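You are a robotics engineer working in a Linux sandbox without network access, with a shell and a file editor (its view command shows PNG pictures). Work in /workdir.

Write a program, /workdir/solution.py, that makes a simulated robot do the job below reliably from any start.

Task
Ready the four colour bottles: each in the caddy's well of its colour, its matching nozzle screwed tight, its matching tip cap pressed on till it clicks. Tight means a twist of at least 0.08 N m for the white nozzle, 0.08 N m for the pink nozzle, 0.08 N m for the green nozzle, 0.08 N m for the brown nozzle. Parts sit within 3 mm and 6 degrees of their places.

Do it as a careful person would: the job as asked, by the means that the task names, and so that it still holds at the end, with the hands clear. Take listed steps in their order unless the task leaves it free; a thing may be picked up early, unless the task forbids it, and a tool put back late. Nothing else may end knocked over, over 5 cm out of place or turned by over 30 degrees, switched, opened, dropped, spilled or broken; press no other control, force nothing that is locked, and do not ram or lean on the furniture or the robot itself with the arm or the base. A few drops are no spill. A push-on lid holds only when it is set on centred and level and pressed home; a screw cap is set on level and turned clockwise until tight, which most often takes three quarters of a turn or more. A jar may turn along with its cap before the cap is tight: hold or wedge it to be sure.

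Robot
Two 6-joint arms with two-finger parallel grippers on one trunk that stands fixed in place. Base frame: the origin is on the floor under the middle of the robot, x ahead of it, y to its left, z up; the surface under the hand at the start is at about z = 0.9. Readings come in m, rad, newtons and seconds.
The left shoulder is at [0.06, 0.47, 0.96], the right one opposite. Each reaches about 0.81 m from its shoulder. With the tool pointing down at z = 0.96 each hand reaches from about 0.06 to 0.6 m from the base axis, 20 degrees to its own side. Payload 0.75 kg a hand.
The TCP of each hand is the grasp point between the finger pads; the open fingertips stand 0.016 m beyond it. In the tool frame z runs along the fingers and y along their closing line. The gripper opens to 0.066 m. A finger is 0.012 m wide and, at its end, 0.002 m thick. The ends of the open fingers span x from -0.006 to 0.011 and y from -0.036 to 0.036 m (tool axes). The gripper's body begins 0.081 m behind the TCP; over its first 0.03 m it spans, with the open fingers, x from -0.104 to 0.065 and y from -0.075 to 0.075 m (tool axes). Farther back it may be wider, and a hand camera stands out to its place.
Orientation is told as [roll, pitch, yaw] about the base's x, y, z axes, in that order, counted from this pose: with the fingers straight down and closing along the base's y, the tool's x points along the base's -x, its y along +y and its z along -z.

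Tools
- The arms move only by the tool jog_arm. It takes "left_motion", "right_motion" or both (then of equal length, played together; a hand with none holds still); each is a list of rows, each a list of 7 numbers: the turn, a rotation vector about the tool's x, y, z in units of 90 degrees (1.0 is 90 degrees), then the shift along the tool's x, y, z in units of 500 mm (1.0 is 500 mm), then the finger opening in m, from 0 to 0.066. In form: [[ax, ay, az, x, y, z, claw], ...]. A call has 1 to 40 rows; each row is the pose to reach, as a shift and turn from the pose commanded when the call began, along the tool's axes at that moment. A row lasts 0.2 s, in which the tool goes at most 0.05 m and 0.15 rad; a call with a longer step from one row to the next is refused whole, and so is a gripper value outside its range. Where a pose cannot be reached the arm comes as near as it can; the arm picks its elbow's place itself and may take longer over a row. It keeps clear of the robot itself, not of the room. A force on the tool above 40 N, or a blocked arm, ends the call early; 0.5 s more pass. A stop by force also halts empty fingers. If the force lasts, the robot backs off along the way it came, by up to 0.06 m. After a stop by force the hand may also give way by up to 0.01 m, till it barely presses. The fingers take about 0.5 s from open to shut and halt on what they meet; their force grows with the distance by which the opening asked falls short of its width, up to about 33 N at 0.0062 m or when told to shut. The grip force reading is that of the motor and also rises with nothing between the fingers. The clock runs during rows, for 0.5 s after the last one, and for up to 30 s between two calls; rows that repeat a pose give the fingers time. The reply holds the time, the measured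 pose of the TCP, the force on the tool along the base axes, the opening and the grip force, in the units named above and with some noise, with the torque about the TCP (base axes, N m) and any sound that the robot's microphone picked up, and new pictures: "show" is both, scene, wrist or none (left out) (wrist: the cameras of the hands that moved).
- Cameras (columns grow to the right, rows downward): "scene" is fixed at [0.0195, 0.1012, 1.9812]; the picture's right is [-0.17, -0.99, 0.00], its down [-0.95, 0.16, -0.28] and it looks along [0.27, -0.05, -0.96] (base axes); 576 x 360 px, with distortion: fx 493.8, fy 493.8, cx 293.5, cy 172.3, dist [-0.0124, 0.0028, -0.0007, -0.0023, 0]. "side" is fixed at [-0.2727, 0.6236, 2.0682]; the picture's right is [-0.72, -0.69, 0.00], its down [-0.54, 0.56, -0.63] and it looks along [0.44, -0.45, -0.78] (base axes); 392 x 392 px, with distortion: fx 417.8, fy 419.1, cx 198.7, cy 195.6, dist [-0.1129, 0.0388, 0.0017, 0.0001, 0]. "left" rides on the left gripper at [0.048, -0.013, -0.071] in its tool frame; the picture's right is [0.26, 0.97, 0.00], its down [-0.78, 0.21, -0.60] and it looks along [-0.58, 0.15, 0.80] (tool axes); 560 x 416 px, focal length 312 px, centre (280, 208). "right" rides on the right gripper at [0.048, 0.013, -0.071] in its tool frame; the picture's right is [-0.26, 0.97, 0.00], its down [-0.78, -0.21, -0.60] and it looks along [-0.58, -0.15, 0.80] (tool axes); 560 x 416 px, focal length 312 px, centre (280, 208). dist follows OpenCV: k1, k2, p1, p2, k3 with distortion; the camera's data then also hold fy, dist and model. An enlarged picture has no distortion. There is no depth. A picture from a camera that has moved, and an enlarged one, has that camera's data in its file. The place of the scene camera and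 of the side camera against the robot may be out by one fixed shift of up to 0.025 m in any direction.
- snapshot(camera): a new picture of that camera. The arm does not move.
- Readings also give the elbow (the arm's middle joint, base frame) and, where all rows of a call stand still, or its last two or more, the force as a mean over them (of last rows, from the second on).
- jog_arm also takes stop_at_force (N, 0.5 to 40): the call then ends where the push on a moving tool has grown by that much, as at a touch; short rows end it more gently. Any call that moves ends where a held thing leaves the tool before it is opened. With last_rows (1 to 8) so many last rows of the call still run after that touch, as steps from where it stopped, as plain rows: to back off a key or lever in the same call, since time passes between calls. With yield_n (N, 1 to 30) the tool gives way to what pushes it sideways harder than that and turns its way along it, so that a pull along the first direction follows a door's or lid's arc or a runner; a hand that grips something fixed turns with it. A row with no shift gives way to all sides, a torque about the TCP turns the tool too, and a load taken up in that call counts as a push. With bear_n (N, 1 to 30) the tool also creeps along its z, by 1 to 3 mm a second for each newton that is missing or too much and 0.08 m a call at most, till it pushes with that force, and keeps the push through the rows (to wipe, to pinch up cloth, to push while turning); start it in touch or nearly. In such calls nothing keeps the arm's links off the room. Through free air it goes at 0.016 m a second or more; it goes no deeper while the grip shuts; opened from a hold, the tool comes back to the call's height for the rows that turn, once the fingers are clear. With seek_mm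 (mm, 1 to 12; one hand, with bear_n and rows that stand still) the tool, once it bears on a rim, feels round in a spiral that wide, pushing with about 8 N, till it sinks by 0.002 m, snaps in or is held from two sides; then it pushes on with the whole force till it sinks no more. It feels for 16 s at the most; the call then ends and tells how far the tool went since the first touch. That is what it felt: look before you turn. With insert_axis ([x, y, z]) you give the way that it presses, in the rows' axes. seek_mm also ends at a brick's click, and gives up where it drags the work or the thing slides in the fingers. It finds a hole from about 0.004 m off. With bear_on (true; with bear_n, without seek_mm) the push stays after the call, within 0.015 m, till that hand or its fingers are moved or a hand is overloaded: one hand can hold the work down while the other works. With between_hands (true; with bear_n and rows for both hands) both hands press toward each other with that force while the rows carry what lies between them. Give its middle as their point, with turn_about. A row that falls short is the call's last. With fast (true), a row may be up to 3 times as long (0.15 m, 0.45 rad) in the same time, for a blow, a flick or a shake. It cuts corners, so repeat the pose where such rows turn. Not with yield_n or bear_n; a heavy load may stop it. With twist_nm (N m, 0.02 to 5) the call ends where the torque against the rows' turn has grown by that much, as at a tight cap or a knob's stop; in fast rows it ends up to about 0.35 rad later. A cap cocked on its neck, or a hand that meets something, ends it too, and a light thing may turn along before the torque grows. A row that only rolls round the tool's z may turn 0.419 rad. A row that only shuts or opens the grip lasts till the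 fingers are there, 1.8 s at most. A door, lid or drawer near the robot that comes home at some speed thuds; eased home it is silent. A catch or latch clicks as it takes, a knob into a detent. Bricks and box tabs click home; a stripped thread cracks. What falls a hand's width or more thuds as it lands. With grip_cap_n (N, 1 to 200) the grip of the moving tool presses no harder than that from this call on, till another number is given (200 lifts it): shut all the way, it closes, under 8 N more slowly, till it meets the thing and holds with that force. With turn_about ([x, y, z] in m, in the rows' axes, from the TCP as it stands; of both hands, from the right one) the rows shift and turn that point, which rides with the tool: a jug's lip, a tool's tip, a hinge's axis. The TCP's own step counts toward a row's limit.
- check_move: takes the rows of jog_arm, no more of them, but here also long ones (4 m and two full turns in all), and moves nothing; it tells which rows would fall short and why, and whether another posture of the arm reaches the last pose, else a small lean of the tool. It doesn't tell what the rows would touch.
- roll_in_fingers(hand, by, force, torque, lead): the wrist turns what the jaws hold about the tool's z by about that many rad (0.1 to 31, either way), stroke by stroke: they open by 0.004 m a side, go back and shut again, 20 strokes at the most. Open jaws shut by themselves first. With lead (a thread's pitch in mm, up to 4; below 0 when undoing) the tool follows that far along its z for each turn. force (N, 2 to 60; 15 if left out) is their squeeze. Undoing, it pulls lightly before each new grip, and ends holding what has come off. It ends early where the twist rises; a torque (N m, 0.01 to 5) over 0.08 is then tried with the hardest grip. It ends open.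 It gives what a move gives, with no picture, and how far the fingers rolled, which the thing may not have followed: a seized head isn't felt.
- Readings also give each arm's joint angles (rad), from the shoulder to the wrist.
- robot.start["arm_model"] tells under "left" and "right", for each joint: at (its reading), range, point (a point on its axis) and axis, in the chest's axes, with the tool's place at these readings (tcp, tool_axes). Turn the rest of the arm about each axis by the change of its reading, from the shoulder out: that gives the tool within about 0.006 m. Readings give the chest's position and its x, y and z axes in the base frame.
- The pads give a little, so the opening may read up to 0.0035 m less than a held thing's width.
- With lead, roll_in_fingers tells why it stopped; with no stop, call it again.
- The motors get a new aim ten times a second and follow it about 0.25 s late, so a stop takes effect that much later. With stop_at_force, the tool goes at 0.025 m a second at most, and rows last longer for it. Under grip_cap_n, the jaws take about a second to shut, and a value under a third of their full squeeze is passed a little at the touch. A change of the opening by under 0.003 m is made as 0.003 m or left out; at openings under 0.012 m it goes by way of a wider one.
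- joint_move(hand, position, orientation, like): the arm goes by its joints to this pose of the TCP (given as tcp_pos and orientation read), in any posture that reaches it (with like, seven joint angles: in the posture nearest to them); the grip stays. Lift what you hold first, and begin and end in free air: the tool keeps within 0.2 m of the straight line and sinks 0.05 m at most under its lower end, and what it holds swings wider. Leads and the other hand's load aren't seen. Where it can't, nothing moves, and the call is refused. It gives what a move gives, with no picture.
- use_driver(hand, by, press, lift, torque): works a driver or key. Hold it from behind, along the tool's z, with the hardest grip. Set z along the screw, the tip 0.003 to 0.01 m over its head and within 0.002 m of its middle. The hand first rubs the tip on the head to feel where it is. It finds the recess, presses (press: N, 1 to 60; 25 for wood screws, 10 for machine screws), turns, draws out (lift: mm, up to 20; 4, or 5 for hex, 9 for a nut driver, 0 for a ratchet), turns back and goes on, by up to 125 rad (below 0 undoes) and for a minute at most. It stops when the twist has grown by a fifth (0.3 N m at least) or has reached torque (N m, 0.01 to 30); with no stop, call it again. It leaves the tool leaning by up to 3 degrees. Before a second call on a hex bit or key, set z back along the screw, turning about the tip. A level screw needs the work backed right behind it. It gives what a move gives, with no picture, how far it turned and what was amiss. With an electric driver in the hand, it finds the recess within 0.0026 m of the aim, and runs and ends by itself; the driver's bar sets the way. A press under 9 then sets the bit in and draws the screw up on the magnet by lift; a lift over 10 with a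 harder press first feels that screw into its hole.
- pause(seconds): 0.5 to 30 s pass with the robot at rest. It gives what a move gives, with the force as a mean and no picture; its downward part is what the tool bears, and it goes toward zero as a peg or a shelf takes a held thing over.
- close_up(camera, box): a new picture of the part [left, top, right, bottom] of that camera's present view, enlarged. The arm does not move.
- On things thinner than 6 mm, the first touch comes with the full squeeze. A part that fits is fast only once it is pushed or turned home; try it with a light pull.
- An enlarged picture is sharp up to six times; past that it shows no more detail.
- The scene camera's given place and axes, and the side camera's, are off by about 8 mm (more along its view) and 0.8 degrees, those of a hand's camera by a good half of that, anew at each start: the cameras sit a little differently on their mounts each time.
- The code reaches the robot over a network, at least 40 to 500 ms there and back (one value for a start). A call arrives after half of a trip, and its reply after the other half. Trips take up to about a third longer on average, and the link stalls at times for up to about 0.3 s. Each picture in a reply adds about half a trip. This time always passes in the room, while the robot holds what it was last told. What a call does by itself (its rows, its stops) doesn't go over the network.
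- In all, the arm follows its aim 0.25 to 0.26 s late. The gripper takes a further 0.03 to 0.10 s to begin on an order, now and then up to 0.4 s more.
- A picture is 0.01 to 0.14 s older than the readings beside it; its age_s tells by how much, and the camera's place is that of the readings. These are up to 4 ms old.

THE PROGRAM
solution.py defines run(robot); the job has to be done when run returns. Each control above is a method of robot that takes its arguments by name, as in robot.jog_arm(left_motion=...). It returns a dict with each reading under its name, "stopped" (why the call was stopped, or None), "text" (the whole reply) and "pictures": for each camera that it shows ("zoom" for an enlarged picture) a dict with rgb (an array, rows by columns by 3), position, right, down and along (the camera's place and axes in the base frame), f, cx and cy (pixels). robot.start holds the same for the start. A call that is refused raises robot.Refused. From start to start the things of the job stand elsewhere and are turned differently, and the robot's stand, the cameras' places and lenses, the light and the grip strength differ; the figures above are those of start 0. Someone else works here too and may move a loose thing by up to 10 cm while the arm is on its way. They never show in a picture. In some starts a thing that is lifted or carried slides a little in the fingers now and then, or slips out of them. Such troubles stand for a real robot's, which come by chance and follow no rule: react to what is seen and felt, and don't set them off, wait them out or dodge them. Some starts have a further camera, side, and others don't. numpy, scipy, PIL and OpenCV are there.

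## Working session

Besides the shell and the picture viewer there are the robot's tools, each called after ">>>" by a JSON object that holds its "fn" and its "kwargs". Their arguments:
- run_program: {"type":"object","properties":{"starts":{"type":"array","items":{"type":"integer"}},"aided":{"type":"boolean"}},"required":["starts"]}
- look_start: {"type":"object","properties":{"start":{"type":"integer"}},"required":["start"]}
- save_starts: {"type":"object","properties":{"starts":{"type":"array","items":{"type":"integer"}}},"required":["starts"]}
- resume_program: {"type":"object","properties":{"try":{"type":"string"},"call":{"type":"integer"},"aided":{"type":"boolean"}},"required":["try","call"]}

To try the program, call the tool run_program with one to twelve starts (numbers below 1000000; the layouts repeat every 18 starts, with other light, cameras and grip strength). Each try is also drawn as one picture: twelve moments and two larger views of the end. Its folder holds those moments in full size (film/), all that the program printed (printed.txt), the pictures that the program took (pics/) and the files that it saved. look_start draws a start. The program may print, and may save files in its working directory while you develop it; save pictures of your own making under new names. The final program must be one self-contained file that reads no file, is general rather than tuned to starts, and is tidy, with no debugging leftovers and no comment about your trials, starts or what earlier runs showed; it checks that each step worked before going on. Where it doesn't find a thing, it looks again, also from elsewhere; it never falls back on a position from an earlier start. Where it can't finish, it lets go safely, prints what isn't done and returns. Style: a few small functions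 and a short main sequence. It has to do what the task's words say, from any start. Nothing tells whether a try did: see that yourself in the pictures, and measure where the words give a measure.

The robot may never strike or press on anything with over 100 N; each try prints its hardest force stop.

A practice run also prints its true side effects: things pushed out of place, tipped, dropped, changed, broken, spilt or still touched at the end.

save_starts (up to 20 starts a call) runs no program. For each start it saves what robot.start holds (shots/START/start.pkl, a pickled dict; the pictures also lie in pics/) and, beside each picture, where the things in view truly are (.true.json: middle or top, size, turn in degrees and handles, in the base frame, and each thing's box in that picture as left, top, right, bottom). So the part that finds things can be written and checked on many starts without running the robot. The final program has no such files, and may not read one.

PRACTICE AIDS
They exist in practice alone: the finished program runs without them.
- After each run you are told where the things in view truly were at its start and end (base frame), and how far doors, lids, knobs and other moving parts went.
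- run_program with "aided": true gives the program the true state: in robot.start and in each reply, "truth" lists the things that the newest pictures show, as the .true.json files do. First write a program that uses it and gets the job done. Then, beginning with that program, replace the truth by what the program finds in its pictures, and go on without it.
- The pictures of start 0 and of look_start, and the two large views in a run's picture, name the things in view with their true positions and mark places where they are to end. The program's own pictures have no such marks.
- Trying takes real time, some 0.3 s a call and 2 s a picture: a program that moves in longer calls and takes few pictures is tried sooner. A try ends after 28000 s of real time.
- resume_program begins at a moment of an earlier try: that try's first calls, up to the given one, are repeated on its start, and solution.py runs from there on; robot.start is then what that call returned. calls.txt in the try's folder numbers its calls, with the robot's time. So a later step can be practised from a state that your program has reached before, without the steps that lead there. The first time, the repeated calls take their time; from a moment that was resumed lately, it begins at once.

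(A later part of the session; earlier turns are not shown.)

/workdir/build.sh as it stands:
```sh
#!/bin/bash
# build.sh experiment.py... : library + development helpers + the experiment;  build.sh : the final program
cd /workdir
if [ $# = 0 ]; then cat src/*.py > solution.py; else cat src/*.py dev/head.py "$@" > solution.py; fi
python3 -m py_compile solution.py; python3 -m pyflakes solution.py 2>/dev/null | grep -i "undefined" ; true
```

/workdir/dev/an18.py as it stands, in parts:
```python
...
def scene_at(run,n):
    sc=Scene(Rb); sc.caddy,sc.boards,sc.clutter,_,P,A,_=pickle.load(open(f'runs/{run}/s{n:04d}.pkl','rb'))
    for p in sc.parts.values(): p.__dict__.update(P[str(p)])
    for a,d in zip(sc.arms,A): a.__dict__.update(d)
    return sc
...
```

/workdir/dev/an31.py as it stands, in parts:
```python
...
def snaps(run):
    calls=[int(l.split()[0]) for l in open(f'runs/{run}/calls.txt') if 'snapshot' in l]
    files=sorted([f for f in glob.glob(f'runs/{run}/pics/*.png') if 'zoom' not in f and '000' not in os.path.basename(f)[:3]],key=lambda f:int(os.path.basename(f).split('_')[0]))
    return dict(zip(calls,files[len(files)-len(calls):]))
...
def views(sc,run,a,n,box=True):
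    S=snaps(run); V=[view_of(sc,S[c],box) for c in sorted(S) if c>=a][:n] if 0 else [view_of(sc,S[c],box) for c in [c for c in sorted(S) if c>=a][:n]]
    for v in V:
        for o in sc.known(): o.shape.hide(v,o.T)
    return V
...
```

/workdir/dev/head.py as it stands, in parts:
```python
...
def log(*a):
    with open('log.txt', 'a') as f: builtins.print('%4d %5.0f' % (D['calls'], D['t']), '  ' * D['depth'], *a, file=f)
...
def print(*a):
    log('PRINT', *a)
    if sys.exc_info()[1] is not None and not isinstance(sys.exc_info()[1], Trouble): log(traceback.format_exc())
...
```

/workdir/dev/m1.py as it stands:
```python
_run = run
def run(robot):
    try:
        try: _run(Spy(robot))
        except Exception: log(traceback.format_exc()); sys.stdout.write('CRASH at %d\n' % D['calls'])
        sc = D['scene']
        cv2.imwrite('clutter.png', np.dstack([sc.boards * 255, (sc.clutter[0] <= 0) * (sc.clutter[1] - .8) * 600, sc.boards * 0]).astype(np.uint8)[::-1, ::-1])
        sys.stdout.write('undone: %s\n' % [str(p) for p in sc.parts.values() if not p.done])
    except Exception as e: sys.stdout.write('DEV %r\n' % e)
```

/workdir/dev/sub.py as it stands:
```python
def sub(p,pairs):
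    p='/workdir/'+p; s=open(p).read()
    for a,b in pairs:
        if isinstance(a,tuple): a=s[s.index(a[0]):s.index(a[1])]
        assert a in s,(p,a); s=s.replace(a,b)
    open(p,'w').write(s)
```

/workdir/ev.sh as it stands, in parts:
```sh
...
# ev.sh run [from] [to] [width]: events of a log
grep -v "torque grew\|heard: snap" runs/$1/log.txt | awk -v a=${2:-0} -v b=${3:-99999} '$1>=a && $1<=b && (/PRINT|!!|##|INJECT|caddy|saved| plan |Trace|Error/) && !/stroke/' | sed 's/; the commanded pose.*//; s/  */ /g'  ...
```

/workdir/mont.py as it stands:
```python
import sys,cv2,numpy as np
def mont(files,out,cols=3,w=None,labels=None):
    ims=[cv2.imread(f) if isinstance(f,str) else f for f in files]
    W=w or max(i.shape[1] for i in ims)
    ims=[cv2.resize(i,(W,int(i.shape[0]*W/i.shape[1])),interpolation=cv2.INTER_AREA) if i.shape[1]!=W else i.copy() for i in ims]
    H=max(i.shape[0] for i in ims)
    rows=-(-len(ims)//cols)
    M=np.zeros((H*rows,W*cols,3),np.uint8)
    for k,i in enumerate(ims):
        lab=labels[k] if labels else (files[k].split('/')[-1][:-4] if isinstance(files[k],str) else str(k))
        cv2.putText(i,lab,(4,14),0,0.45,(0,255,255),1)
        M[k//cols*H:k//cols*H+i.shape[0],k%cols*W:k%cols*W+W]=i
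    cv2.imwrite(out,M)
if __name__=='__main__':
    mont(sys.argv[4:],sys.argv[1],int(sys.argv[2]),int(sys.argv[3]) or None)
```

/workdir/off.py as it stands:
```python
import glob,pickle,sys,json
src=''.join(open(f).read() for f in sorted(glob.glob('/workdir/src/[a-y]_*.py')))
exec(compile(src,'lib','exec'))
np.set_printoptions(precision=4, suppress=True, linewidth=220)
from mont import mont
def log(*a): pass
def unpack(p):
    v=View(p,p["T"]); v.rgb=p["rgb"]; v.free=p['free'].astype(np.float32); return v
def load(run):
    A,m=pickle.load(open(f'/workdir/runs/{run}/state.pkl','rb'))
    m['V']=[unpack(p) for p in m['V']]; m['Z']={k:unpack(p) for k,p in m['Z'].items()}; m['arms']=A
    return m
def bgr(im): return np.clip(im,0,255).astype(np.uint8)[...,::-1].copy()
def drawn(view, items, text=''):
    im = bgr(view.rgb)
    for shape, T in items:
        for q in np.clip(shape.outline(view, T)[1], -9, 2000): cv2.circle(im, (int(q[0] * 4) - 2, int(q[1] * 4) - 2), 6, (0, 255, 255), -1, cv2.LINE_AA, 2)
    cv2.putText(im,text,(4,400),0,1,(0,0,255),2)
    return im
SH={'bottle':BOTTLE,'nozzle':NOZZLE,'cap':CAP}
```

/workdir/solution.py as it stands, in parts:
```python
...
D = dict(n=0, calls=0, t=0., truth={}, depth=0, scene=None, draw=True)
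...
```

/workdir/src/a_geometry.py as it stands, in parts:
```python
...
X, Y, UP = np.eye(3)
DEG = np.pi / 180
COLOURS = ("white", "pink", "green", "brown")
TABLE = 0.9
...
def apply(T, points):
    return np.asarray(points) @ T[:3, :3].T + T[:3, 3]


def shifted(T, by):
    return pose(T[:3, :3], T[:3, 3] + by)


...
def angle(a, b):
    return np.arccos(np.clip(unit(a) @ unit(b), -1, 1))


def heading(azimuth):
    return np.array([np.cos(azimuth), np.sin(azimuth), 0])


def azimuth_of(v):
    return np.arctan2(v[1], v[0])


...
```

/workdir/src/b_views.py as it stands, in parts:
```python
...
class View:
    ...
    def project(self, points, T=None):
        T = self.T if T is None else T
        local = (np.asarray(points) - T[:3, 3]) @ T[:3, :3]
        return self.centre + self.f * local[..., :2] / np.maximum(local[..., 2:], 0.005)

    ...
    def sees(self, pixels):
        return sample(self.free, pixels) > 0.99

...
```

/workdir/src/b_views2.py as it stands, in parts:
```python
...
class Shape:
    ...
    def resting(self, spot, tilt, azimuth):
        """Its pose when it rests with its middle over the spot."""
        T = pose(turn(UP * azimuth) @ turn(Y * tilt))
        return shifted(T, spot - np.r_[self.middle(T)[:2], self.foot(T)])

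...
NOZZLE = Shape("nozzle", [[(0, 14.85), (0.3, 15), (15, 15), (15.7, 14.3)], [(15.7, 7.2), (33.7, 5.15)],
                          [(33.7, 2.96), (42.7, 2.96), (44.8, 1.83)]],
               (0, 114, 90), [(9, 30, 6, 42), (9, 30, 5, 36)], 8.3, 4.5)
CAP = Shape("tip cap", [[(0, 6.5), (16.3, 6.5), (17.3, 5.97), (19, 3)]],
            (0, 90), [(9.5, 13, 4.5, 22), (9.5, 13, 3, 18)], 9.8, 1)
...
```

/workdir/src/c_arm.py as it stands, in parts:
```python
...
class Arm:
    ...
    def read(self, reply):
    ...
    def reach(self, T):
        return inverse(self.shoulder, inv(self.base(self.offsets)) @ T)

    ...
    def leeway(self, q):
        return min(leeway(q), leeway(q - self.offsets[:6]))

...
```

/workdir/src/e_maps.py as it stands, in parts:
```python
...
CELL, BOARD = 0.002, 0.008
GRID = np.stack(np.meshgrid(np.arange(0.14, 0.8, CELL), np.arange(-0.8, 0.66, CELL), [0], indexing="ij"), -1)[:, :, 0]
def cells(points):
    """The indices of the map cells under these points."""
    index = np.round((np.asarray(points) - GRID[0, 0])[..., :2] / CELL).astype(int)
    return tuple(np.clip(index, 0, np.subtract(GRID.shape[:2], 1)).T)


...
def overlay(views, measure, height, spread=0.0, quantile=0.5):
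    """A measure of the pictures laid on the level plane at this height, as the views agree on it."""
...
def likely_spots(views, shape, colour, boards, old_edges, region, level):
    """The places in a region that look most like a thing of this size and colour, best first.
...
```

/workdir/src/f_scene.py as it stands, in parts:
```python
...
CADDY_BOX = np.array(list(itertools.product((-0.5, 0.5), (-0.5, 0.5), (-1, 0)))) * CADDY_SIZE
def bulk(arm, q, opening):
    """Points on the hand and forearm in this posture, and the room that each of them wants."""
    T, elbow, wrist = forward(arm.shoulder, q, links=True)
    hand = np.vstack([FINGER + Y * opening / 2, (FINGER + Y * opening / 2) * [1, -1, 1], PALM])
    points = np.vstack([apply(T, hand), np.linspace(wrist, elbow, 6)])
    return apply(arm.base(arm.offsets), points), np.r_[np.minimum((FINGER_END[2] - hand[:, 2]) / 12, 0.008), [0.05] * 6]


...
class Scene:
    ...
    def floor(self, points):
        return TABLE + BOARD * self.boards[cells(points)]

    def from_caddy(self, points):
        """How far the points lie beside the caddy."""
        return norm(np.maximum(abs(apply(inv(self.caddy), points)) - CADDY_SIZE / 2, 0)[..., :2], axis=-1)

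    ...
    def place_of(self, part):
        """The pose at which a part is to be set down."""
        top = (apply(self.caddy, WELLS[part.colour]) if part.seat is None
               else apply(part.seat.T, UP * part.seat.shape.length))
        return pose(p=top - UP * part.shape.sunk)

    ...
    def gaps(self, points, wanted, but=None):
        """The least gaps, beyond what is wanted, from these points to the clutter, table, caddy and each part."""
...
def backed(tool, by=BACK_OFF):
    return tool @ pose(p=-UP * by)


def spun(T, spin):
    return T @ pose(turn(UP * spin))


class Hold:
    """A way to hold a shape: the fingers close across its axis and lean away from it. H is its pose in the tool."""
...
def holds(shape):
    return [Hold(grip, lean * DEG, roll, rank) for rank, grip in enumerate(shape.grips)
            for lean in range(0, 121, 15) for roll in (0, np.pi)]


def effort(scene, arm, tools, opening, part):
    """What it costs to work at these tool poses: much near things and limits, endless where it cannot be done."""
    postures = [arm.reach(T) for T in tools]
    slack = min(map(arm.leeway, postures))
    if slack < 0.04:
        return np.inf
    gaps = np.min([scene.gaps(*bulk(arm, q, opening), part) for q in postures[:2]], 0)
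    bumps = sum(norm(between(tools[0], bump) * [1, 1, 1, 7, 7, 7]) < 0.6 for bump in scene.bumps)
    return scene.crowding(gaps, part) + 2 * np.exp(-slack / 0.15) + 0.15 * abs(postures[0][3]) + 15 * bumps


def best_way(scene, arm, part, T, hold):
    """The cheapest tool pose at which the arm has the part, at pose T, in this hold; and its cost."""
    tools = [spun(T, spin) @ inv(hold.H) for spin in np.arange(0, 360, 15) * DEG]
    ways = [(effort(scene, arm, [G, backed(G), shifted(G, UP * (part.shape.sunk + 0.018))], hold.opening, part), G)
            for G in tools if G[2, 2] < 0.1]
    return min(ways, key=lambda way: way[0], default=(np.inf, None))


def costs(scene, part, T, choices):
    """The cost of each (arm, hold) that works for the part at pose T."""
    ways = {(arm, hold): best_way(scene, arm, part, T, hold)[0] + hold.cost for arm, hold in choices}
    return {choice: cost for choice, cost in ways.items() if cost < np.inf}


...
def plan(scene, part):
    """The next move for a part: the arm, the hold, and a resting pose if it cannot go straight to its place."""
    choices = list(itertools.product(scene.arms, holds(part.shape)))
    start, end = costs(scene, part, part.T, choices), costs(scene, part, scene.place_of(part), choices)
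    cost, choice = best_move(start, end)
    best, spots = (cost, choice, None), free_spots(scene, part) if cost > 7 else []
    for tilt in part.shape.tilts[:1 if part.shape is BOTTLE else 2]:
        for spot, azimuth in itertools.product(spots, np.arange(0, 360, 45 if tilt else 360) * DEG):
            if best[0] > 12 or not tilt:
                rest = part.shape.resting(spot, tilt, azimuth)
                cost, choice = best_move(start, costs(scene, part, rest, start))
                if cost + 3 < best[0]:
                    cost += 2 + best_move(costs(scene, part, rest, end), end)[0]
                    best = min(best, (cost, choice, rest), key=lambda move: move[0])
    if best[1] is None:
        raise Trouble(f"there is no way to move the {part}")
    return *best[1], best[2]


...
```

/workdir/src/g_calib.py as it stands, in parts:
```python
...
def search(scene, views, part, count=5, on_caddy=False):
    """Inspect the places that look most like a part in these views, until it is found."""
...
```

```bash
cd /workdir && cat > dev/an33.py <<'EOF'
import sys; sys.path.insert(0,'/workdir/dev')
from an18 import *
sc=scene_at('054_start25',637); p=sc.parts[CAP,'green']
p.T=pickle.load(open('runs/054_start25/f0653.pkl','rb'))[3]
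print(p.middle, p.T[:3,2])
ch=list(itertools.product(sc.arms,holds(CAP)))
st=costs(sc,p,p.T,ch); en=costs(sc,p,sc.place_of(p),ch)
for (a,h),c in sorted(st.items(),key=lambda e:e[1])[:14]:
    G=best_way(sc,a,p,p.T,h)[1]
    print(a.side,round(h.lean/DEG),h.opening,round(c,1),round(en.get((a,h),np.inf),1),sc.gaps(*bulk(a,a.reach(G),h.opening),p)[:3], G[:3,2])
arm,h,rest=plan(sc,p); c,G=best_way(sc,arm,p,p.T,h); print(c,h.lean/DEG,rest)
P,w=bulk(arm,arm.reach(G),h.opening)
im=np.dstack([sc.boards*255,(sc.clutter[0]<=0)*(sc.clutter[1]-.8)*600,sc.boards*0]).astype(np.uint8)
for Q,c in ((P,(0,0,255)),(apply(sc.caddy,CADDY_BOX),(255,255,255))):
    for i,j in np.array(cells(Q)).T.reshape(-1,2): cv2.circle(im,(int(j),int(i)),1,c,-1)
cv2.imwrite('v/a.png',im[::-1,::-1])
EOF
python3 dev/an33.py; python3 mont.py v/m.png 2 730 v/a.png runs/054_start25/film/10* runs/054_start25/film/00* runs/054_start25/film/11*
```

```text
[ 0.6183 -0.1858  0.905 ] [-0.9947 -0.1031 -0.0012]
right 45 0.018 77.3 4.1 [-0.0959 -0.0004  0.0895] [ 0.7042  0.073  -0.7062]
right 60 0.018 77.7 4.3 [-0.0979  0.0018  0.1097] [ 0.4984  0.0517 -0.8654]
right 60 0.018 77.7 4.4 [-0.098   0.0018  0.1113] [ 0.4984  0.0517 -0.8654]
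74.40618017336872 45.0 None
```

View /workdir/v/m.png

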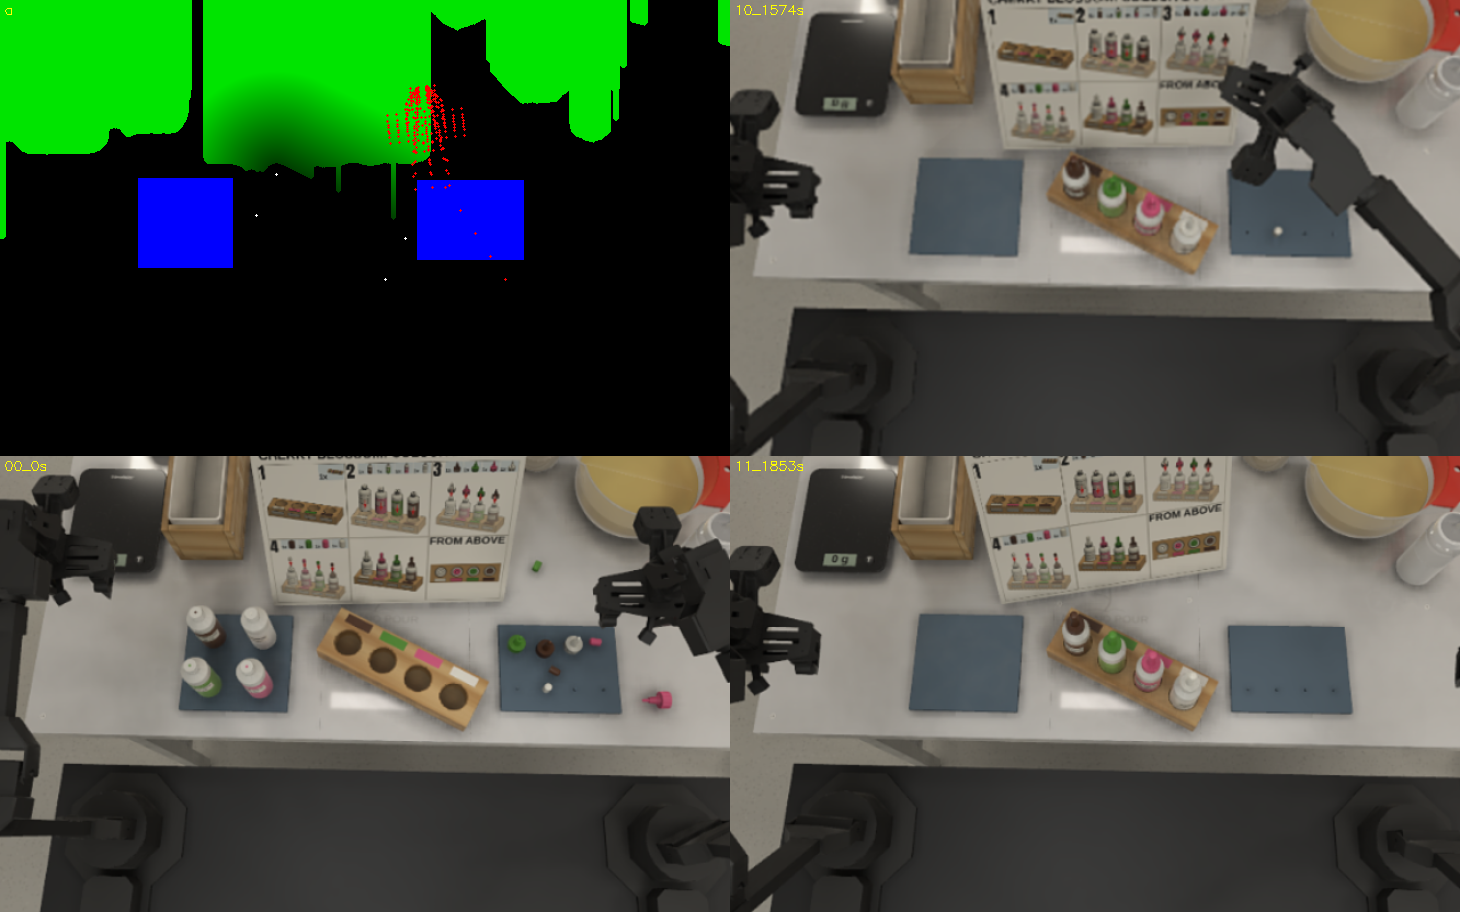

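```bash
cd /workdir && f(){ awk -v a=$2 -v b=$3 '$1>=a && $1<=b' runs/$1/log.txt | grep -v '!!' | sed 's/; the commanded pose.*//; s/  */ /g' | cut -c1-165; echo; }; f 054_start9 552 568; f 054_start0 388 404; f 054_start25 392 421; awk '$1>=556 && $1<=566' runs/054_start9/calls.txt | cut -c1-150
```

```text
 556 1414 push [ 0. -3. -15.] off [ 2.6 -1.9 0.5] [-0.2 0.5 -0.2] right p [ 383.8 -38.7 1043.5] F [-0.8 1.2 10.1] M [0.42 0.09 0.1 ] w 28.9
 558 1417 stroke 12/12 False right p [ 382.9 -38. 1050.3] F [-2.4 -4.2 -1.8] M [ 0.07 0.01 -0.02] w 35.9
 563 1432 push [ 0. -3. -15.] off [ 2.9 -2.4 -0.1] [-0.2 0.5 -0. ] right p [ 384.1 -39.2 1042.1] F [-0.4 1.3 10.1] M [0.3 0.11 0.02] w 29.1
 564 1433 ## RAISED pink bottle [0.376, -0.045, 0.979] tilt 1
 564 1433 ## MOVED pink bottle [0.377, -0.045, 0.972] -> [0.376, -0.045, 0.979] tilt 1
 565 1434 ## MOVED pink bottle [0.376, -0.045, 0.979] -> [0.377, -0.043, 0.971] tilt 0
 565 1434 stroke 12/12 False right p [ 383. -39.5 1049.2] F [-0.9 -1.5 -0.5] M [ 0.03 -0.02 -0.02] w 35.9

 391 926 observe pink nozzle share 0.98 moved [ 0.3 0.1 -0.5] 0.1deg est-truth [ 3.7 -3.2 1.2] z1.0450 tilt 0/1
 394 932 closed in [-0.3 0.5 -0.1] left p [ 399.3 23. 1044.8] F [-0.2 1.1 0.3] M [-0.04 -0.05 -0.05] w 35.8
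 399 943 push [ -0. -3. -15.] off [ 0. -0.5 -0.5] [ 0.3 -0.4 0.1] left p [ 404. 25.1 1043.4] F [0.4 2.3 9.2] M [ 0. -0.25 0.13] w 28.6
 400 944 ## RAISED pink bottle [0.398, 0.026, 0.977] tilt 0
 400 944 ## MOVED pink bottle [0.398, 0.025, 0.971] -> [0.398, 0.026, 0.977] tilt 0
 401 946 ## MOVED pink bottle [0.398, 0.026, 0.977] -> [0.399, 0.026, 0.971] tilt 0
 401 946 stroke 15/15 False left p [ 403.6 26.6 1050. ] F [-0.4 1.3 0. ] M [ 0.03 -0.02 -0.04] w 35.7

 394 1002 closed in [-0.5 -0.2 1.3] left p [ 352.4 29.9 1046.6] F [ 4.4 -6.7 2.3] M [0.04 0.02 0. ] w 35.9
 398 1011 push [ 1. 3. -15.] off [4.2 4.5 1.8] [0.5 0.4 1.3] left p [ 357.3 34.6 1046.2] F [-3.7 -1.4 12.7] M [-0.23 -0.25 0.09] w 29.0
 400 1015 stroke 15/15 False left p [ 358.3 34.5 1048.1] F [ 1.7 -2.7 1. ] M [0.04 0.02 0.02] w 36.1
 405 1028 push [ 1. 3. -15.] off [4.2 4.2 0.8] [0.7 0.5 1.3] left p [ 357.3 34.4 1044.2] F [-3.1 -0.7 10.6] M [-0.26 -0.21 0.11] w 28.8
 406 1029 ## RAISED green bottle [0.354, 0.029, 0.974] tilt 4
 407 1032 stroke 15/15 False left p [ 358.5 34.9 1045.8] F [ 2.2 -3.4 2.1] M [-0.01 0.01 -0.02] w 35.9
 412 1045 push [ 1. 3. -15.] off [3.8 4. 1.3] [0.4 0.3 1.3] left p [ 356.9 34.2 1043.7] F [-3.6 -2. 10.8] M [-0.26 -0.26 0.06] w 29.0
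 413 1046 ## RAISED green bottle [0.354, 0.028, 0.975] tilt 3
 414 1048 stroke 15/15 False left p [ 356.5 35. 1045.6] F [-3.2 4. -1.8] M [-0.04 -0.06 -0.07] w 35.9
 419 1061 push [ 1. 3. -16.] off [4.5 4.3 1.4] [0.5 0.7 1.5] left p [ 357.6 34.5 1042.8] F [-3.9 0.2 12. ] M [-0.21 -0.2 0.09] w 28.8
 420 1063 ## RAISED green bottle [0.354, 0.029, 0.976] tilt 3
 421 1064 stroke 15/15 False left p [ 358.7 34.7 1046.3] F [0. 0.1 0.3] M [ 0.01 0.02 -0.01] w 35.9

556 1413.8 s jog_arm
557 1415.2 s jog_arm
558 1416.8 s jog_arm
559 1420.4 s jog_arm
560 1421.6 s jog_arm
561 1423.1 s jog_arm
562 1424.5 s jog_arm
563 1431.5 s jog_arm
564 1432.9 s jog_arm
565 1434.2 s jog_arm
566 1437.8 s jog_arm
```

```bash
cd /workdir && for f in runs/0[3-5]*/log.txt; do grep -B2 "!! .*left the tool" $f | grep -v "^--" | sed 's/; the commanded pose.*//; s/  */ /g' | cut -c1-110 | awk -v f=$(dirname $f | sed 's/runs\///') '{l[NR%3]=$0} NR%3==0{print f, "|", l[2], "|", l[0]}'; done | cut -c1-230; ls -d runs/0[3-5]*_start* | wc -l; grep -l "slipped out" runs/0[3-5]*/log.txt
```

```text
035_start8 |  174 364 hold pink bottle share 0.94 moved [-0.4 1.1 -1.4] 0.1deg est-truth [ 4.6 -5.1 1.2] z0.9910 tilt 1/0 |  175 367 !! jog_arm stopped in row 4 (left hand): the held thing left the tool
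052_start12 |  657 1222 hold green tip cap share 1.00 moved [-0.2 -0.1 0.9] 0.8deg est-truth [-4.7 1.3 1.7] z0.9260 tilt 90/ |  659 1232 !! jog_arm stopped in row 21 (right hand): the held thing left the tool
052_start2 |  127 306 closed in [ 0.2 -0.6 0.8] left p [ 398.6 381.6 1032. ] F [0.5 0.2 0.8] M [-0.01 0.04 0.02] w 33.9 |  129 309 !! jog_arm stopped in row 4 (left hand): the held thing left the tool
053_start13 |  185 406 closed in [-0.5 -1. 0.4] left p [ 351.6 384.2 1031.1] F [-0.1 -0.2 1.5] M [0.04 0.04 0.02] w 33.8 |  187 409 !! jog_arm stopped in row 3 (left hand): the held thing left the tool
053_start17 |  657 1371 hold brown tip cap share 0.99 moved [-0.1 -0.2 0.8] 0.1deg est-truth [-0.5 -2.8 -0.6] z0.9450 tilt 1 |  658 1374 !! jog_arm stopped in row 10 (right hand): the held thing left the tool
054_start0 |  134 314 hold brown bottle share 0.89 moved [-0.2 0.4 -1.4] 0.2deg est-truth [ 7.1 -3.3 -0.7] z0.9940 tilt 1/0 |  136 324 !! jog_arm stopped in row 14 (left hand): the held thing left the tool
054_start13 |  256 574 closed in [ 0.1 -0.1 0.1] left p [351.9 424.7 937.2] F [0.5 0.2 0.8] M [-0.02 0.06 -0.03] w 34.1 |  258 577 !! jog_arm stopped in row 3 (left hand): the held thing left the tool
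054_start13 |  281 623 hold white bottle share 0.95 moved [ 0.5 -1.1 0.6] 1.9deg est-truth [-1.7 5.6 -1. ] z0.9580 tilt 90/8 |  282 628 !! jog_arm stopped in row 14 (left hand): the held thing left the tool
054_start25 |  226 594 closed in [ 0.3 -0.3 -0.3] left p [ 399.4 253.5 1026.5] F [ 1. -1.1 1.9] M [ 0.05 0.06 -0.01] w 33.8 |  228 597 !! jog_arm stopped in row 4 (left hand): the held thing left the tool
69
runs/053_start4/log.txt
```

```bash
cd /workdir && cat > dev/an34.py <<'EOF'
import sys; sys.path.insert(0,'/workdir/dev')
from an31 import *
run='054_start8'; S=snaps(run); print([c for c in S if 40<c<125],[c for c in S if 800<c<980])
saves=sorted(int(f[-8:-4]) for f in glob.glob(f'runs/{run}/s[0-9]*.pkl')); print(saves)
s0=scene_at(run,saves[1]); old=views(s0,run,saves[0]+1,13); om=overlay(old,edginess,TABLE+BOARD,.005,.7)
sc=scene_at(run,[n for n in saves if n>980][0]); true=np.array([.508,.068])+[.003,-.004]
near = np.min([norm(GRID - arm.shoulder * [1, 1, 0], axis=-1) for arm in sc.arms], 0) < 0.68
reg=near & (GRID[..., 0] > sc.front - 0.07)
cs=[c for c in S if 800<c<980]; ims=[]
for a,k in ((cs[0],1),(cs[1],4),(cs[5],13),(cs[18],13)):
    new=views(sc,run,a,k)
    print(a,k,[round(norm(p[:2]-true)*1e3) for p in itertools.islice(likely_spots(new,CAP,'white',sc.boards,om,reg,TABLE),12)], [int(v.sees(v.project(np.r_[true,.906]))) for v in new])
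    if k==4:
        for v in new:
            im=bgr(v.image); im[v.free<1]//=2; q=v.project(np.r_[true,.906]); cv2.circle(im,(int(q[0]),int(q[1])),20,(0,0,255),1); ims.append(im[::-1,::-1])
cv2.imwrite('v/m.png',np.vstack([np.hstack(ims[:2]),np.hstack(ims[2:])]))
EOF
python3 dev/an34.py
```

```text
[43, 45, 47, 52, 54, 56, 58, 60, 62, 64, 66, 71, 73, 75, 78, 81, 120] [819, 830, 835, 837, 842, 885, 887, 889, 891, 893, 895, 897, 899, 904, 906, 908, 911, 914, 928, 930, 932, 934, 936, 938, 940, 942, 947, 949, 951, 953, 956]
[47, 118, 149, 213, 246, 271, 355, 439, 592, 686, 714, 749, 781, 975, 1466, 1951, 1954]Traceback (most recent call last):
  File "/workdir/dev/an34.py", line 12, in <module>
    print(a,k,[round(norm(p[:2]-true)*1e3) for p in itertools.islice(likely_spots(new,CAP,'white',sc.boards,om,reg,TABLE),12)], [int(v.sees(v.project(np.r_[true,.906]))) for v in new])
                                                                                                                                     ~~~~~~^^^^^^^^^^^^^^^^^^^^^^^^^^^^^
  File "lib", line 186, in sees
  File "lib", line 227, in sample
TypeError: reshape() takes exactly 1 argument (0 given)
```

View /workdir/v/m.png

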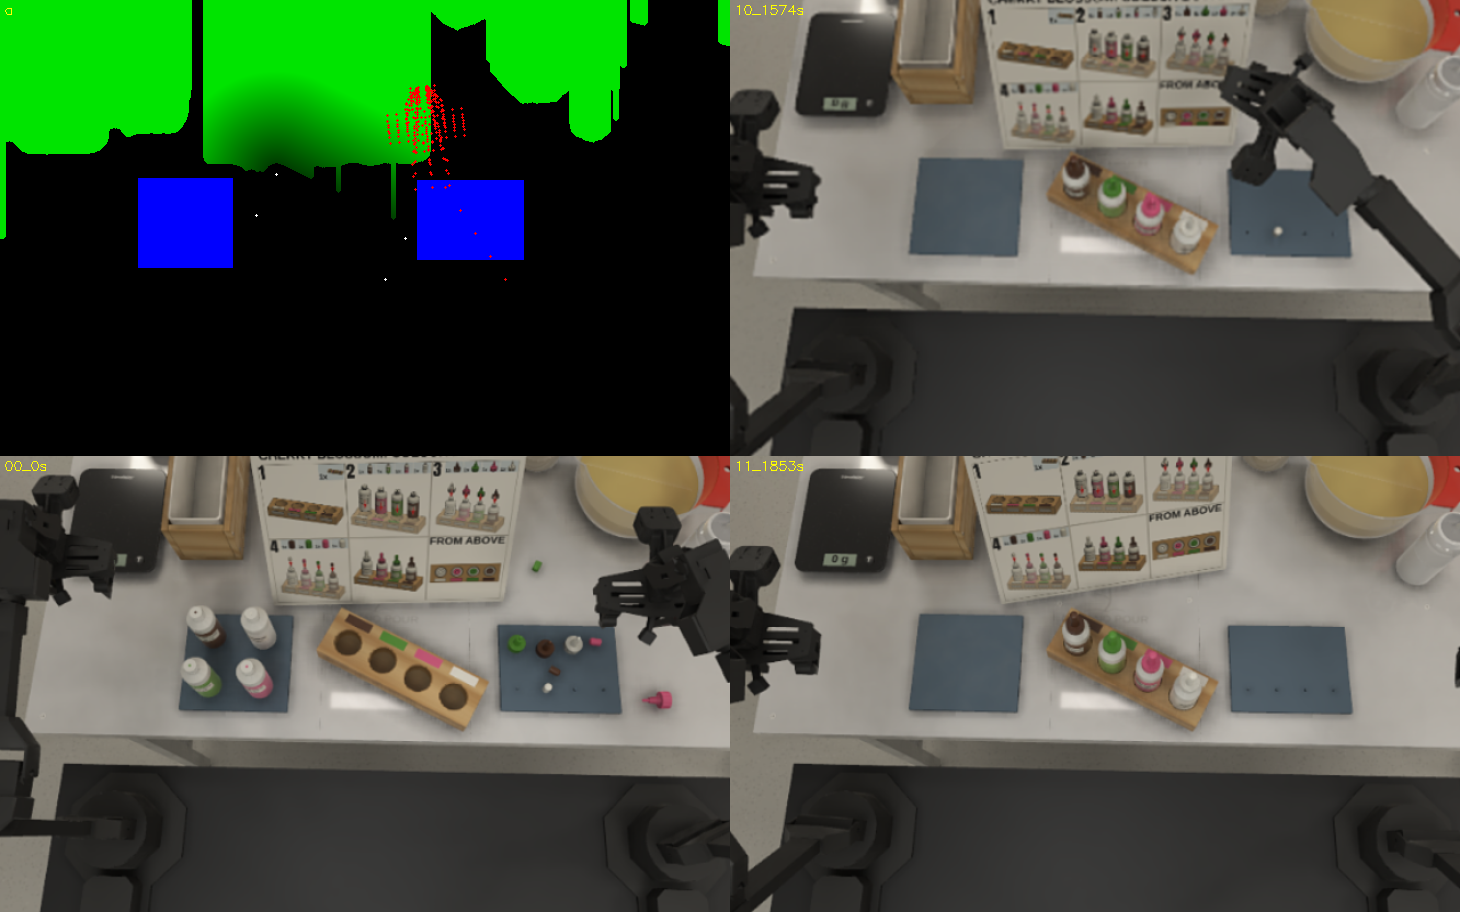

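```bash
cd /workdir && sed -i 's/int(v.sees(v.project(np.r_\[true,.906\])))/int(v.sees(v.project([np.r_[true,.906]]))[0])/' dev/an34.py && python3 dev/an34.py | tail -4
```

```text
819 1 [421, 87, 425, 407, 230, 472, 240, 413, 437, 113, 399, 485] [0]
830 4 [469, 471, 458, 120, 436, 616, 444, 448, 425, 482, 257, 263] [0, 0, 0, 0]
885 13 [472, 459, 475, 481, 446, 122, 481, 428, 486, 465, 565, 184] [0, 0, 0, 0, 0, 0, 0, 0, 0, 0, 0, 0, 0]
928 13 [470, 721, 728, 72, 729, 345, 227, 756, 469, 232, 724, 312] [0, 0, 0, 0, 0, 0, 0, 0, 0, 0, 0, 0, 0]
```

View /workdir/v/m.png

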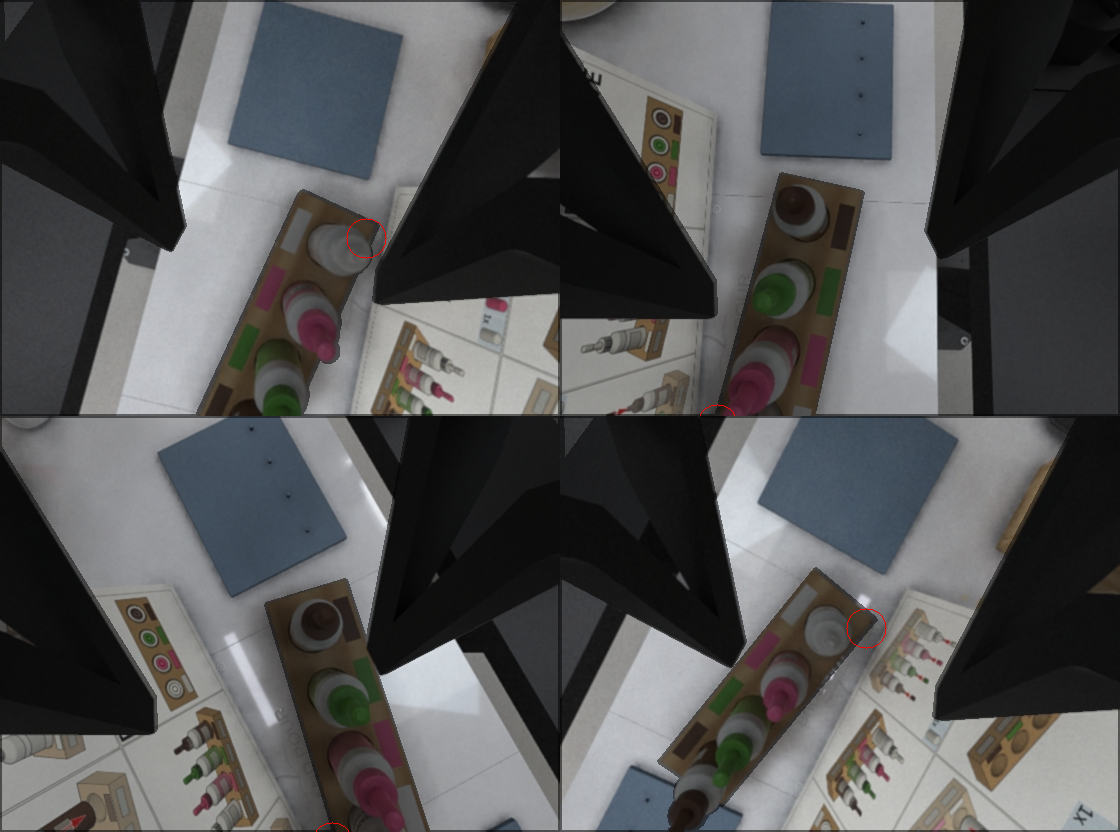

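```bash
cd /workdir && cat > /tmp/e3.py <<'EOF'
import sys; sys.path.insert(0,'/workdir/dev')
from sub import sub
sub('src/f_scene.py', [('''def effort(''', '''def end_holds(shape):
    """Holds by the two ends, which only serve to get a cap out of a tight spot."""
    return [Hold((CAP.length / 2, CAP.length, 0.0035, 0.028), 90 * DEG, roll * DEG, 1)
            for roll in (90, -90) if shape is CAP]


def effort('''),
('''    choices = list(itertools.product(scene.arms, holds(part.shape)))
    start, end = costs(scene, part, part.T, choices), costs(scene, part, scene.place_of(part), choices)
''','''    usual = holds(part.shape)
    start = costs(scene, part, part.T, itertools.product(scene.arms, usual + end_holds(part.shape)))
    end = costs(scene, part, scene.place_of(part), itertools.product(scene.arms, usual))
''')])
EOF
python3 /tmp/e3.py; cat > dev/an35.py <<'EOF'
import sys,time; sys.path.insert(0,'/workdir/dev')
from an18 import *
sc=scene_at('054_start25',637); p=sc.parts[CAP,'green']
for f in ('0649','0653'):
    p.T=pickle.load(open(f'runs/054_start25/f{f}.pkl','rb'))[3]
    st=costs(sc,p,p.T,list(itertools.product(sc.arms,holds(CAP)+end_holds(CAP))))
    for (a,h),c in sorted(st.items(),key=lambda e:e[1])[:4]:
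        G=best_way(sc,a,p,p.T,h)[1]
        print(a.side,round(h.lean/DEG),h.opening,round(c,1),sc.gaps(*bulk(a,a.reach(G),h.opening),p)[:3], G[:3,2])
    t=time.time(); arm,h,rest=plan(sc,p); print(arm.side,h.width,rest if rest is None else rest[:3,2:].T,time.time()-t)
EOF
python3 dev/an35.py
```

```text
Traceback (most recent call last):
  File "/workdir/dev/an35.py", line 10, in <module>
    t=time.time(); arm,h,rest=plan(sc,p); print(arm.side,h.width,rest if rest is None else rest[:3,2:].T,time.time()-t)
                              ~~~~^^^^^^
  File "lib", line 1034, in plan
off.Trouble: there is no way to move the green tip cap
```

```bash
cd /workdir && sed -i "s#    p.T=pickle.load(open(f'runs/054_start25/f{f}.pkl','rb'))\[3\]#    T=pickle.load(open(f'runs/054_start25/f{f}.pkl','rb'))[3]; print(CAP.middle(T),T[:3,2]); p.T=CAP.resting(CAP.middle(T)*[1,1,0]+UP*TABLE,90*DEG,azimuth_of(T[:3,2]))#" dev/an35.py && python3 dev/an35.py
```

```text
[ 0.6201 -0.1856  0.9022] [-0.9948 -0.1023  0.0003]
right 75 0.018 61.3 [-0.0739  0.0002  0.1257] [ 0.2319  0.2752 -0.933 ]
right 75 0.018 61.5 [-0.0739  0.0002  0.1218] [ 0.2319  0.2752 -0.933 ]
right 45 0.022 73.7 [-0.0959  0.0014  0.0896] [ 0.7034  0.0723 -0.7071]
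right 60 0.022 75.2 [-0.0979  0.0026  0.1095] [ 0.4974  0.0511 -0.866 ]
right 0.013 None 8.826167821884155
[ 0.6183 -0.1858  0.905 ] [-0.9947 -0.1031 -0.0012]
right 75 0.018 61.3 [-0.0739  0.0002  0.1271] [ 0.2317  0.2754 -0.933 ]
right 75 0.018 61.4 [-0.0739  0.0002  0.1234] [ 0.2317  0.2754 -0.933 ]
right 45 0.022 73.7 [-0.0959  0.0014  0.0898] [ 0.7033  0.0729 -0.7071]
right 60 0.022 75.2 [-0.0979  0.0026  0.1098] [ 0.4973  0.0516 -0.866 ]
right 0.013 None 8.504878997802734
```

```bash
cd /workdir && cat >> dev/an35.py <<'EOF'
a=sc.arms[0]
for h in end_holds(CAP):
    for spin in np.arange(0,360,15):
        G=spun(p.T,spin*DEG)@inv(h.H)
        if G[2,2]<.1 and G[1,2]>0: print(spin,G[:3,2],G[:3,1],[round(a.leeway(a.reach(T)),2) for T in (G,backed(G),shifted(G,UP*.028))],a.reach(G),sc.gaps(*bulk(a,a.reach(G),h.opening),p)[:3])
EOF
python3 dev/an35.py | tail -14
```

```text
right 60 0.022 75.2 [-0.0979  0.0026  0.1098] [ 0.4973  0.0516 -0.866 ]
right 0.013 None 8.094232082366943
270 [-0.1031  0.9947  0.    ] [-0.9947 -0.1031 -0.    ] [np.float64(0.01), np.float64(0.0), np.float64(0.07)] [ 0.126   1.2151  0.6896  1.5798  1.5499 -1.9081] [-0.0952 -0.2524  0.1555]
285 [-0.0996  0.9608 -0.2588] [-0.9947 -0.1031  0.    ] [np.float64(0.11), np.float64(0.13), np.float64(0.15)] [ 0.1395  1.1082  0.7163  1.3272  1.4714 -1.811 ] [-0.092  -0.1522  0.152 ]
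300 [-0.0893  0.8614 -0.5   ] [-0.9947 -0.1031  0.    ] [np.float64(0.16), np.float64(0.15), np.float64(0.12)] [ 0.1767  1.0462  0.6666  1.0601  1.4352 -1.6611] [-0.0864 -0.0436  0.1437]
315 [-0.0729  0.7033 -0.7071] [-0.9947 -0.1031  0.    ] [np.float64(0.01), np.float64(-0.05), np.float64(-0.13)] [ 0.2347  1.0498  0.5137  0.7821  1.4807 -1.4749] [-0.0608  0.0042  0.1271]
330 [-0.0516  0.4973 -0.866 ] [-0.9947 -0.1031  0.    ] [np.float64(-0.31), np.float64(-0.31), np.float64(-0.31)] [ 0.3086  1.1554  0.1961  0.5146  1.6566 -1.2863] [-0.072   0.001   0.1135]
345 [-0.0267  0.2574 -0.9659] [-0.9947 -0.1031  0.    ] [np.float64(-0.31), np.float64(-0.31), np.float64(-0.31)] [ 0.3914  1.1278  0.1961  0.2549  1.7328 -1.2311] [-0.1    -0.0127  0.0905]
270 [-0.1031  0.9947  0.    ] [ 0.9947  0.1031 -0.    ] [np.float64(-0.01), np.float64(-0.01), np.float64(0.05)] [0.126  1.2285 0.6823 1.58   1.55   1.2274] [-0.0952 -0.4636  0.1559]
285 [-0.0996  0.9608 -0.2588] [ 0.9947  0.1031 -0.    ] [np.float64(0.1), np.float64(0.12), np.float64(0.15)] [0.1369 1.1174 0.7171 1.3276 1.4714 1.3203] [-0.0936 -0.3225  0.1524]
300 [-0.0893  0.8614 -0.5   ] [ 0.9947  0.1031 -0.    ] [np.float64(0.17), np.float64(0.16), np.float64(0.13)] [0.1718 1.0502 0.6757 1.0613 1.4331 1.4666] [-0.088  -0.1836  0.1449]
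315 [-0.0729  0.7033 -0.7071] [ 0.9947  0.1031 -0.    ] [np.float64(0.04), np.float64(-0.02), np.float64(-0.08)] [0.2279 1.0447 0.5374 0.7837 1.4723 1.6486] [-0.064  -0.0326  0.1293]
330 [-0.0516  0.4973 -0.866 ] [ 0.9947  0.1031 -0.    ] [np.float64(-0.31), np.float64(-0.31), np.float64(-0.31)] [0.3003 1.1597 0.1961 0.5156 1.6568 1.8461] [-0.0375  0.0024  0.1158]
345 [-0.0267  0.2574 -0.9659] [ 0.9947  0.1031 -0.    ] [np.float64(-0.31), np.float64(-0.31), np.float64(-0.31)] [0.3826 1.1295 0.1961 0.2556 1.7332 1.9017] [-0.0575 -0.0107  0.093 ]
```

```bash
cd /workdir && cat > dev/an36.py <<'EOF'
import sys,time,re; sys.path.insert(0,'/workdir/dev')
from an18 import *
rng=np.random.default_rng(int(sys.argv[1])); shape=dict(cap=CAP,nozzle=NOZZLE)[sys.argv[2]]
runs=sorted(glob.glob('runs/052_start*')+glob.glob('runs/054_start[12][0-9]'))[int(sys.argv[1])::2]
res=[]
for r in runs:
    L=open(r+'/log.txt').read()
    m=re.search(r'(\d+) +\d+ +== saved '+('ready_nozzle white nozzle True' if shape is CAP else 'ready_bottle white bottle True'),L)
    if not m: continue
    try: sc=scene_at(r[5:],int(m.group(1)))
    except Exception as e: print(r,e); continue
    for c in COLOURS*3:
        p=sc.parts[shape,c]
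        if p.T is None: continue
        T0=p.T; 
        for _ in range(50):
            spot=(p.middle+heading(rng.uniform(0,7))*rng.uniform(.04,.1))*[1,1,0]; spot[2]=sc.floor(spot)
            T=shape.resting(spot,angle(T0[:3,2],UP),rng.uniform(0,7) if rng.random()<.5 else azimuth_of(T0[:3,2])); P=apply(T,shape.points[::5])
            g=sc.gaps(P,np.zeros(len(P)),p)
            if g[0]>0 and g[2:].min()>.004 and spot[0]>sc.front-.04 and np.ptp(sc.floor(P))==0: break
        else: continue
        p.T=T
        a=costs(sc,p,T,list(itertools.product(sc.arms,holds(shape)))); b=costs(sc,p,T,list(itertools.product(sc.arms,end_holds(shape))))
        ca,cb=min(a.values(),default=np.inf),min(b.values(),default=np.inf)
        res.append((ca,cb))
        if ca>12:
            k=min(a,key=a.get) if a else None
            g=k and sc.gaps(*bulk(k[0],k[0].reach(best_way(sc,k[0],p,T,k[1])[1]),k[1].opening),p)
            print(r[5:],c,spot.round(3),round(angle(T[:3,2],UP)/DEG),'%.0f %.0f'%(ca,cb),'caddy %.3f'%sc.from_caddy(spot), k and (g.argmin(),round(g.min(),3)),flush=True)
        p.T=T0
R=np.array(res); print(len(R),'bad',(R[:,0]>12).sum(),'inf',np.isinf(R[:,0]).sum(),'with ends',(R.min(1)>12).sum(),np.isinf(R.min(1)).sum())
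EOF
(timeout 560 python3 dev/an36.py 0 cap > /tmp/c0.txt 2>&1 &) ; timeout 560 python3 dev/an36.py 1 cap > /tmp/c1.txt 2>&1; sleep 5; cat /tmp/c0.txt /tmp/c1.txt
```

```text
052_start16 pink [ 0.58  -0.357  0.9  ] 90 23 28 caddy 0.291 (np.int64(0), np.float64(-0.02))
052_start16 green [ 0.322 -0.151  0.9  ] 90 inf 10 caddy 0.017 None
052_start6 brown [ 0.362 -0.447  0.9  ] 88 inf 3 caddy 0.283 None
108 bad 3 inf 2 with ends 1 0
052_start12 green [ 0.624 -0.466  0.9  ] 90 16 14 caddy 0.342 (np.int64(0), np.float64(-0.01))
052_start7 pink [ 0.44  -0.398  0.9  ] 90 12 inf caddy 0.272 (np.int64(1), np.float64(-0.001))
052_start7 green [ 0.632 -0.235  0.9  ] 90 18 100 caddy 0.314 (np.int64(0), np.float64(-0.016))
108 bad 3 inf 0 with ends 3 0
```

```bash
cd /workdir && cat > dev/m4.py <<'EOF'
_costs = costs
def costs(scene, part, T, choices):
    ways = _costs(scene, part, T, choices)
    if T is part.T and str(part) in D['force'] and angle(T[:3, 2], UP) > 1:
        D['force'].remove(str(part)); ends = {k: v for k, v in ways.items() if k[1].width > .015}
        log('INJECT ends', part, len(ends))
        if ends: return ends
    return ways
_run2 = run
def run(robot):
    D['force'] = ['pink tip cap', 'white tip cap'] if int(abs(robot.start['left_joint angles'][3]) * 1e3 + abs(robot.start['right_joint angles'][3]) * 1e3) % 3 == 0 else []
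    log('PLAN', D['force']); _run2(robot)
EOF
./build.sh && python3 dev/lint.py solution.py && ./build.sh dev/m1.py dev/m4.py && (for k in 0 1; do timeout 1500 python3 dev/an36.py $k nozzle; done > /tmp/n.txt 2>&1 &)
```

```text
unused globals []
```

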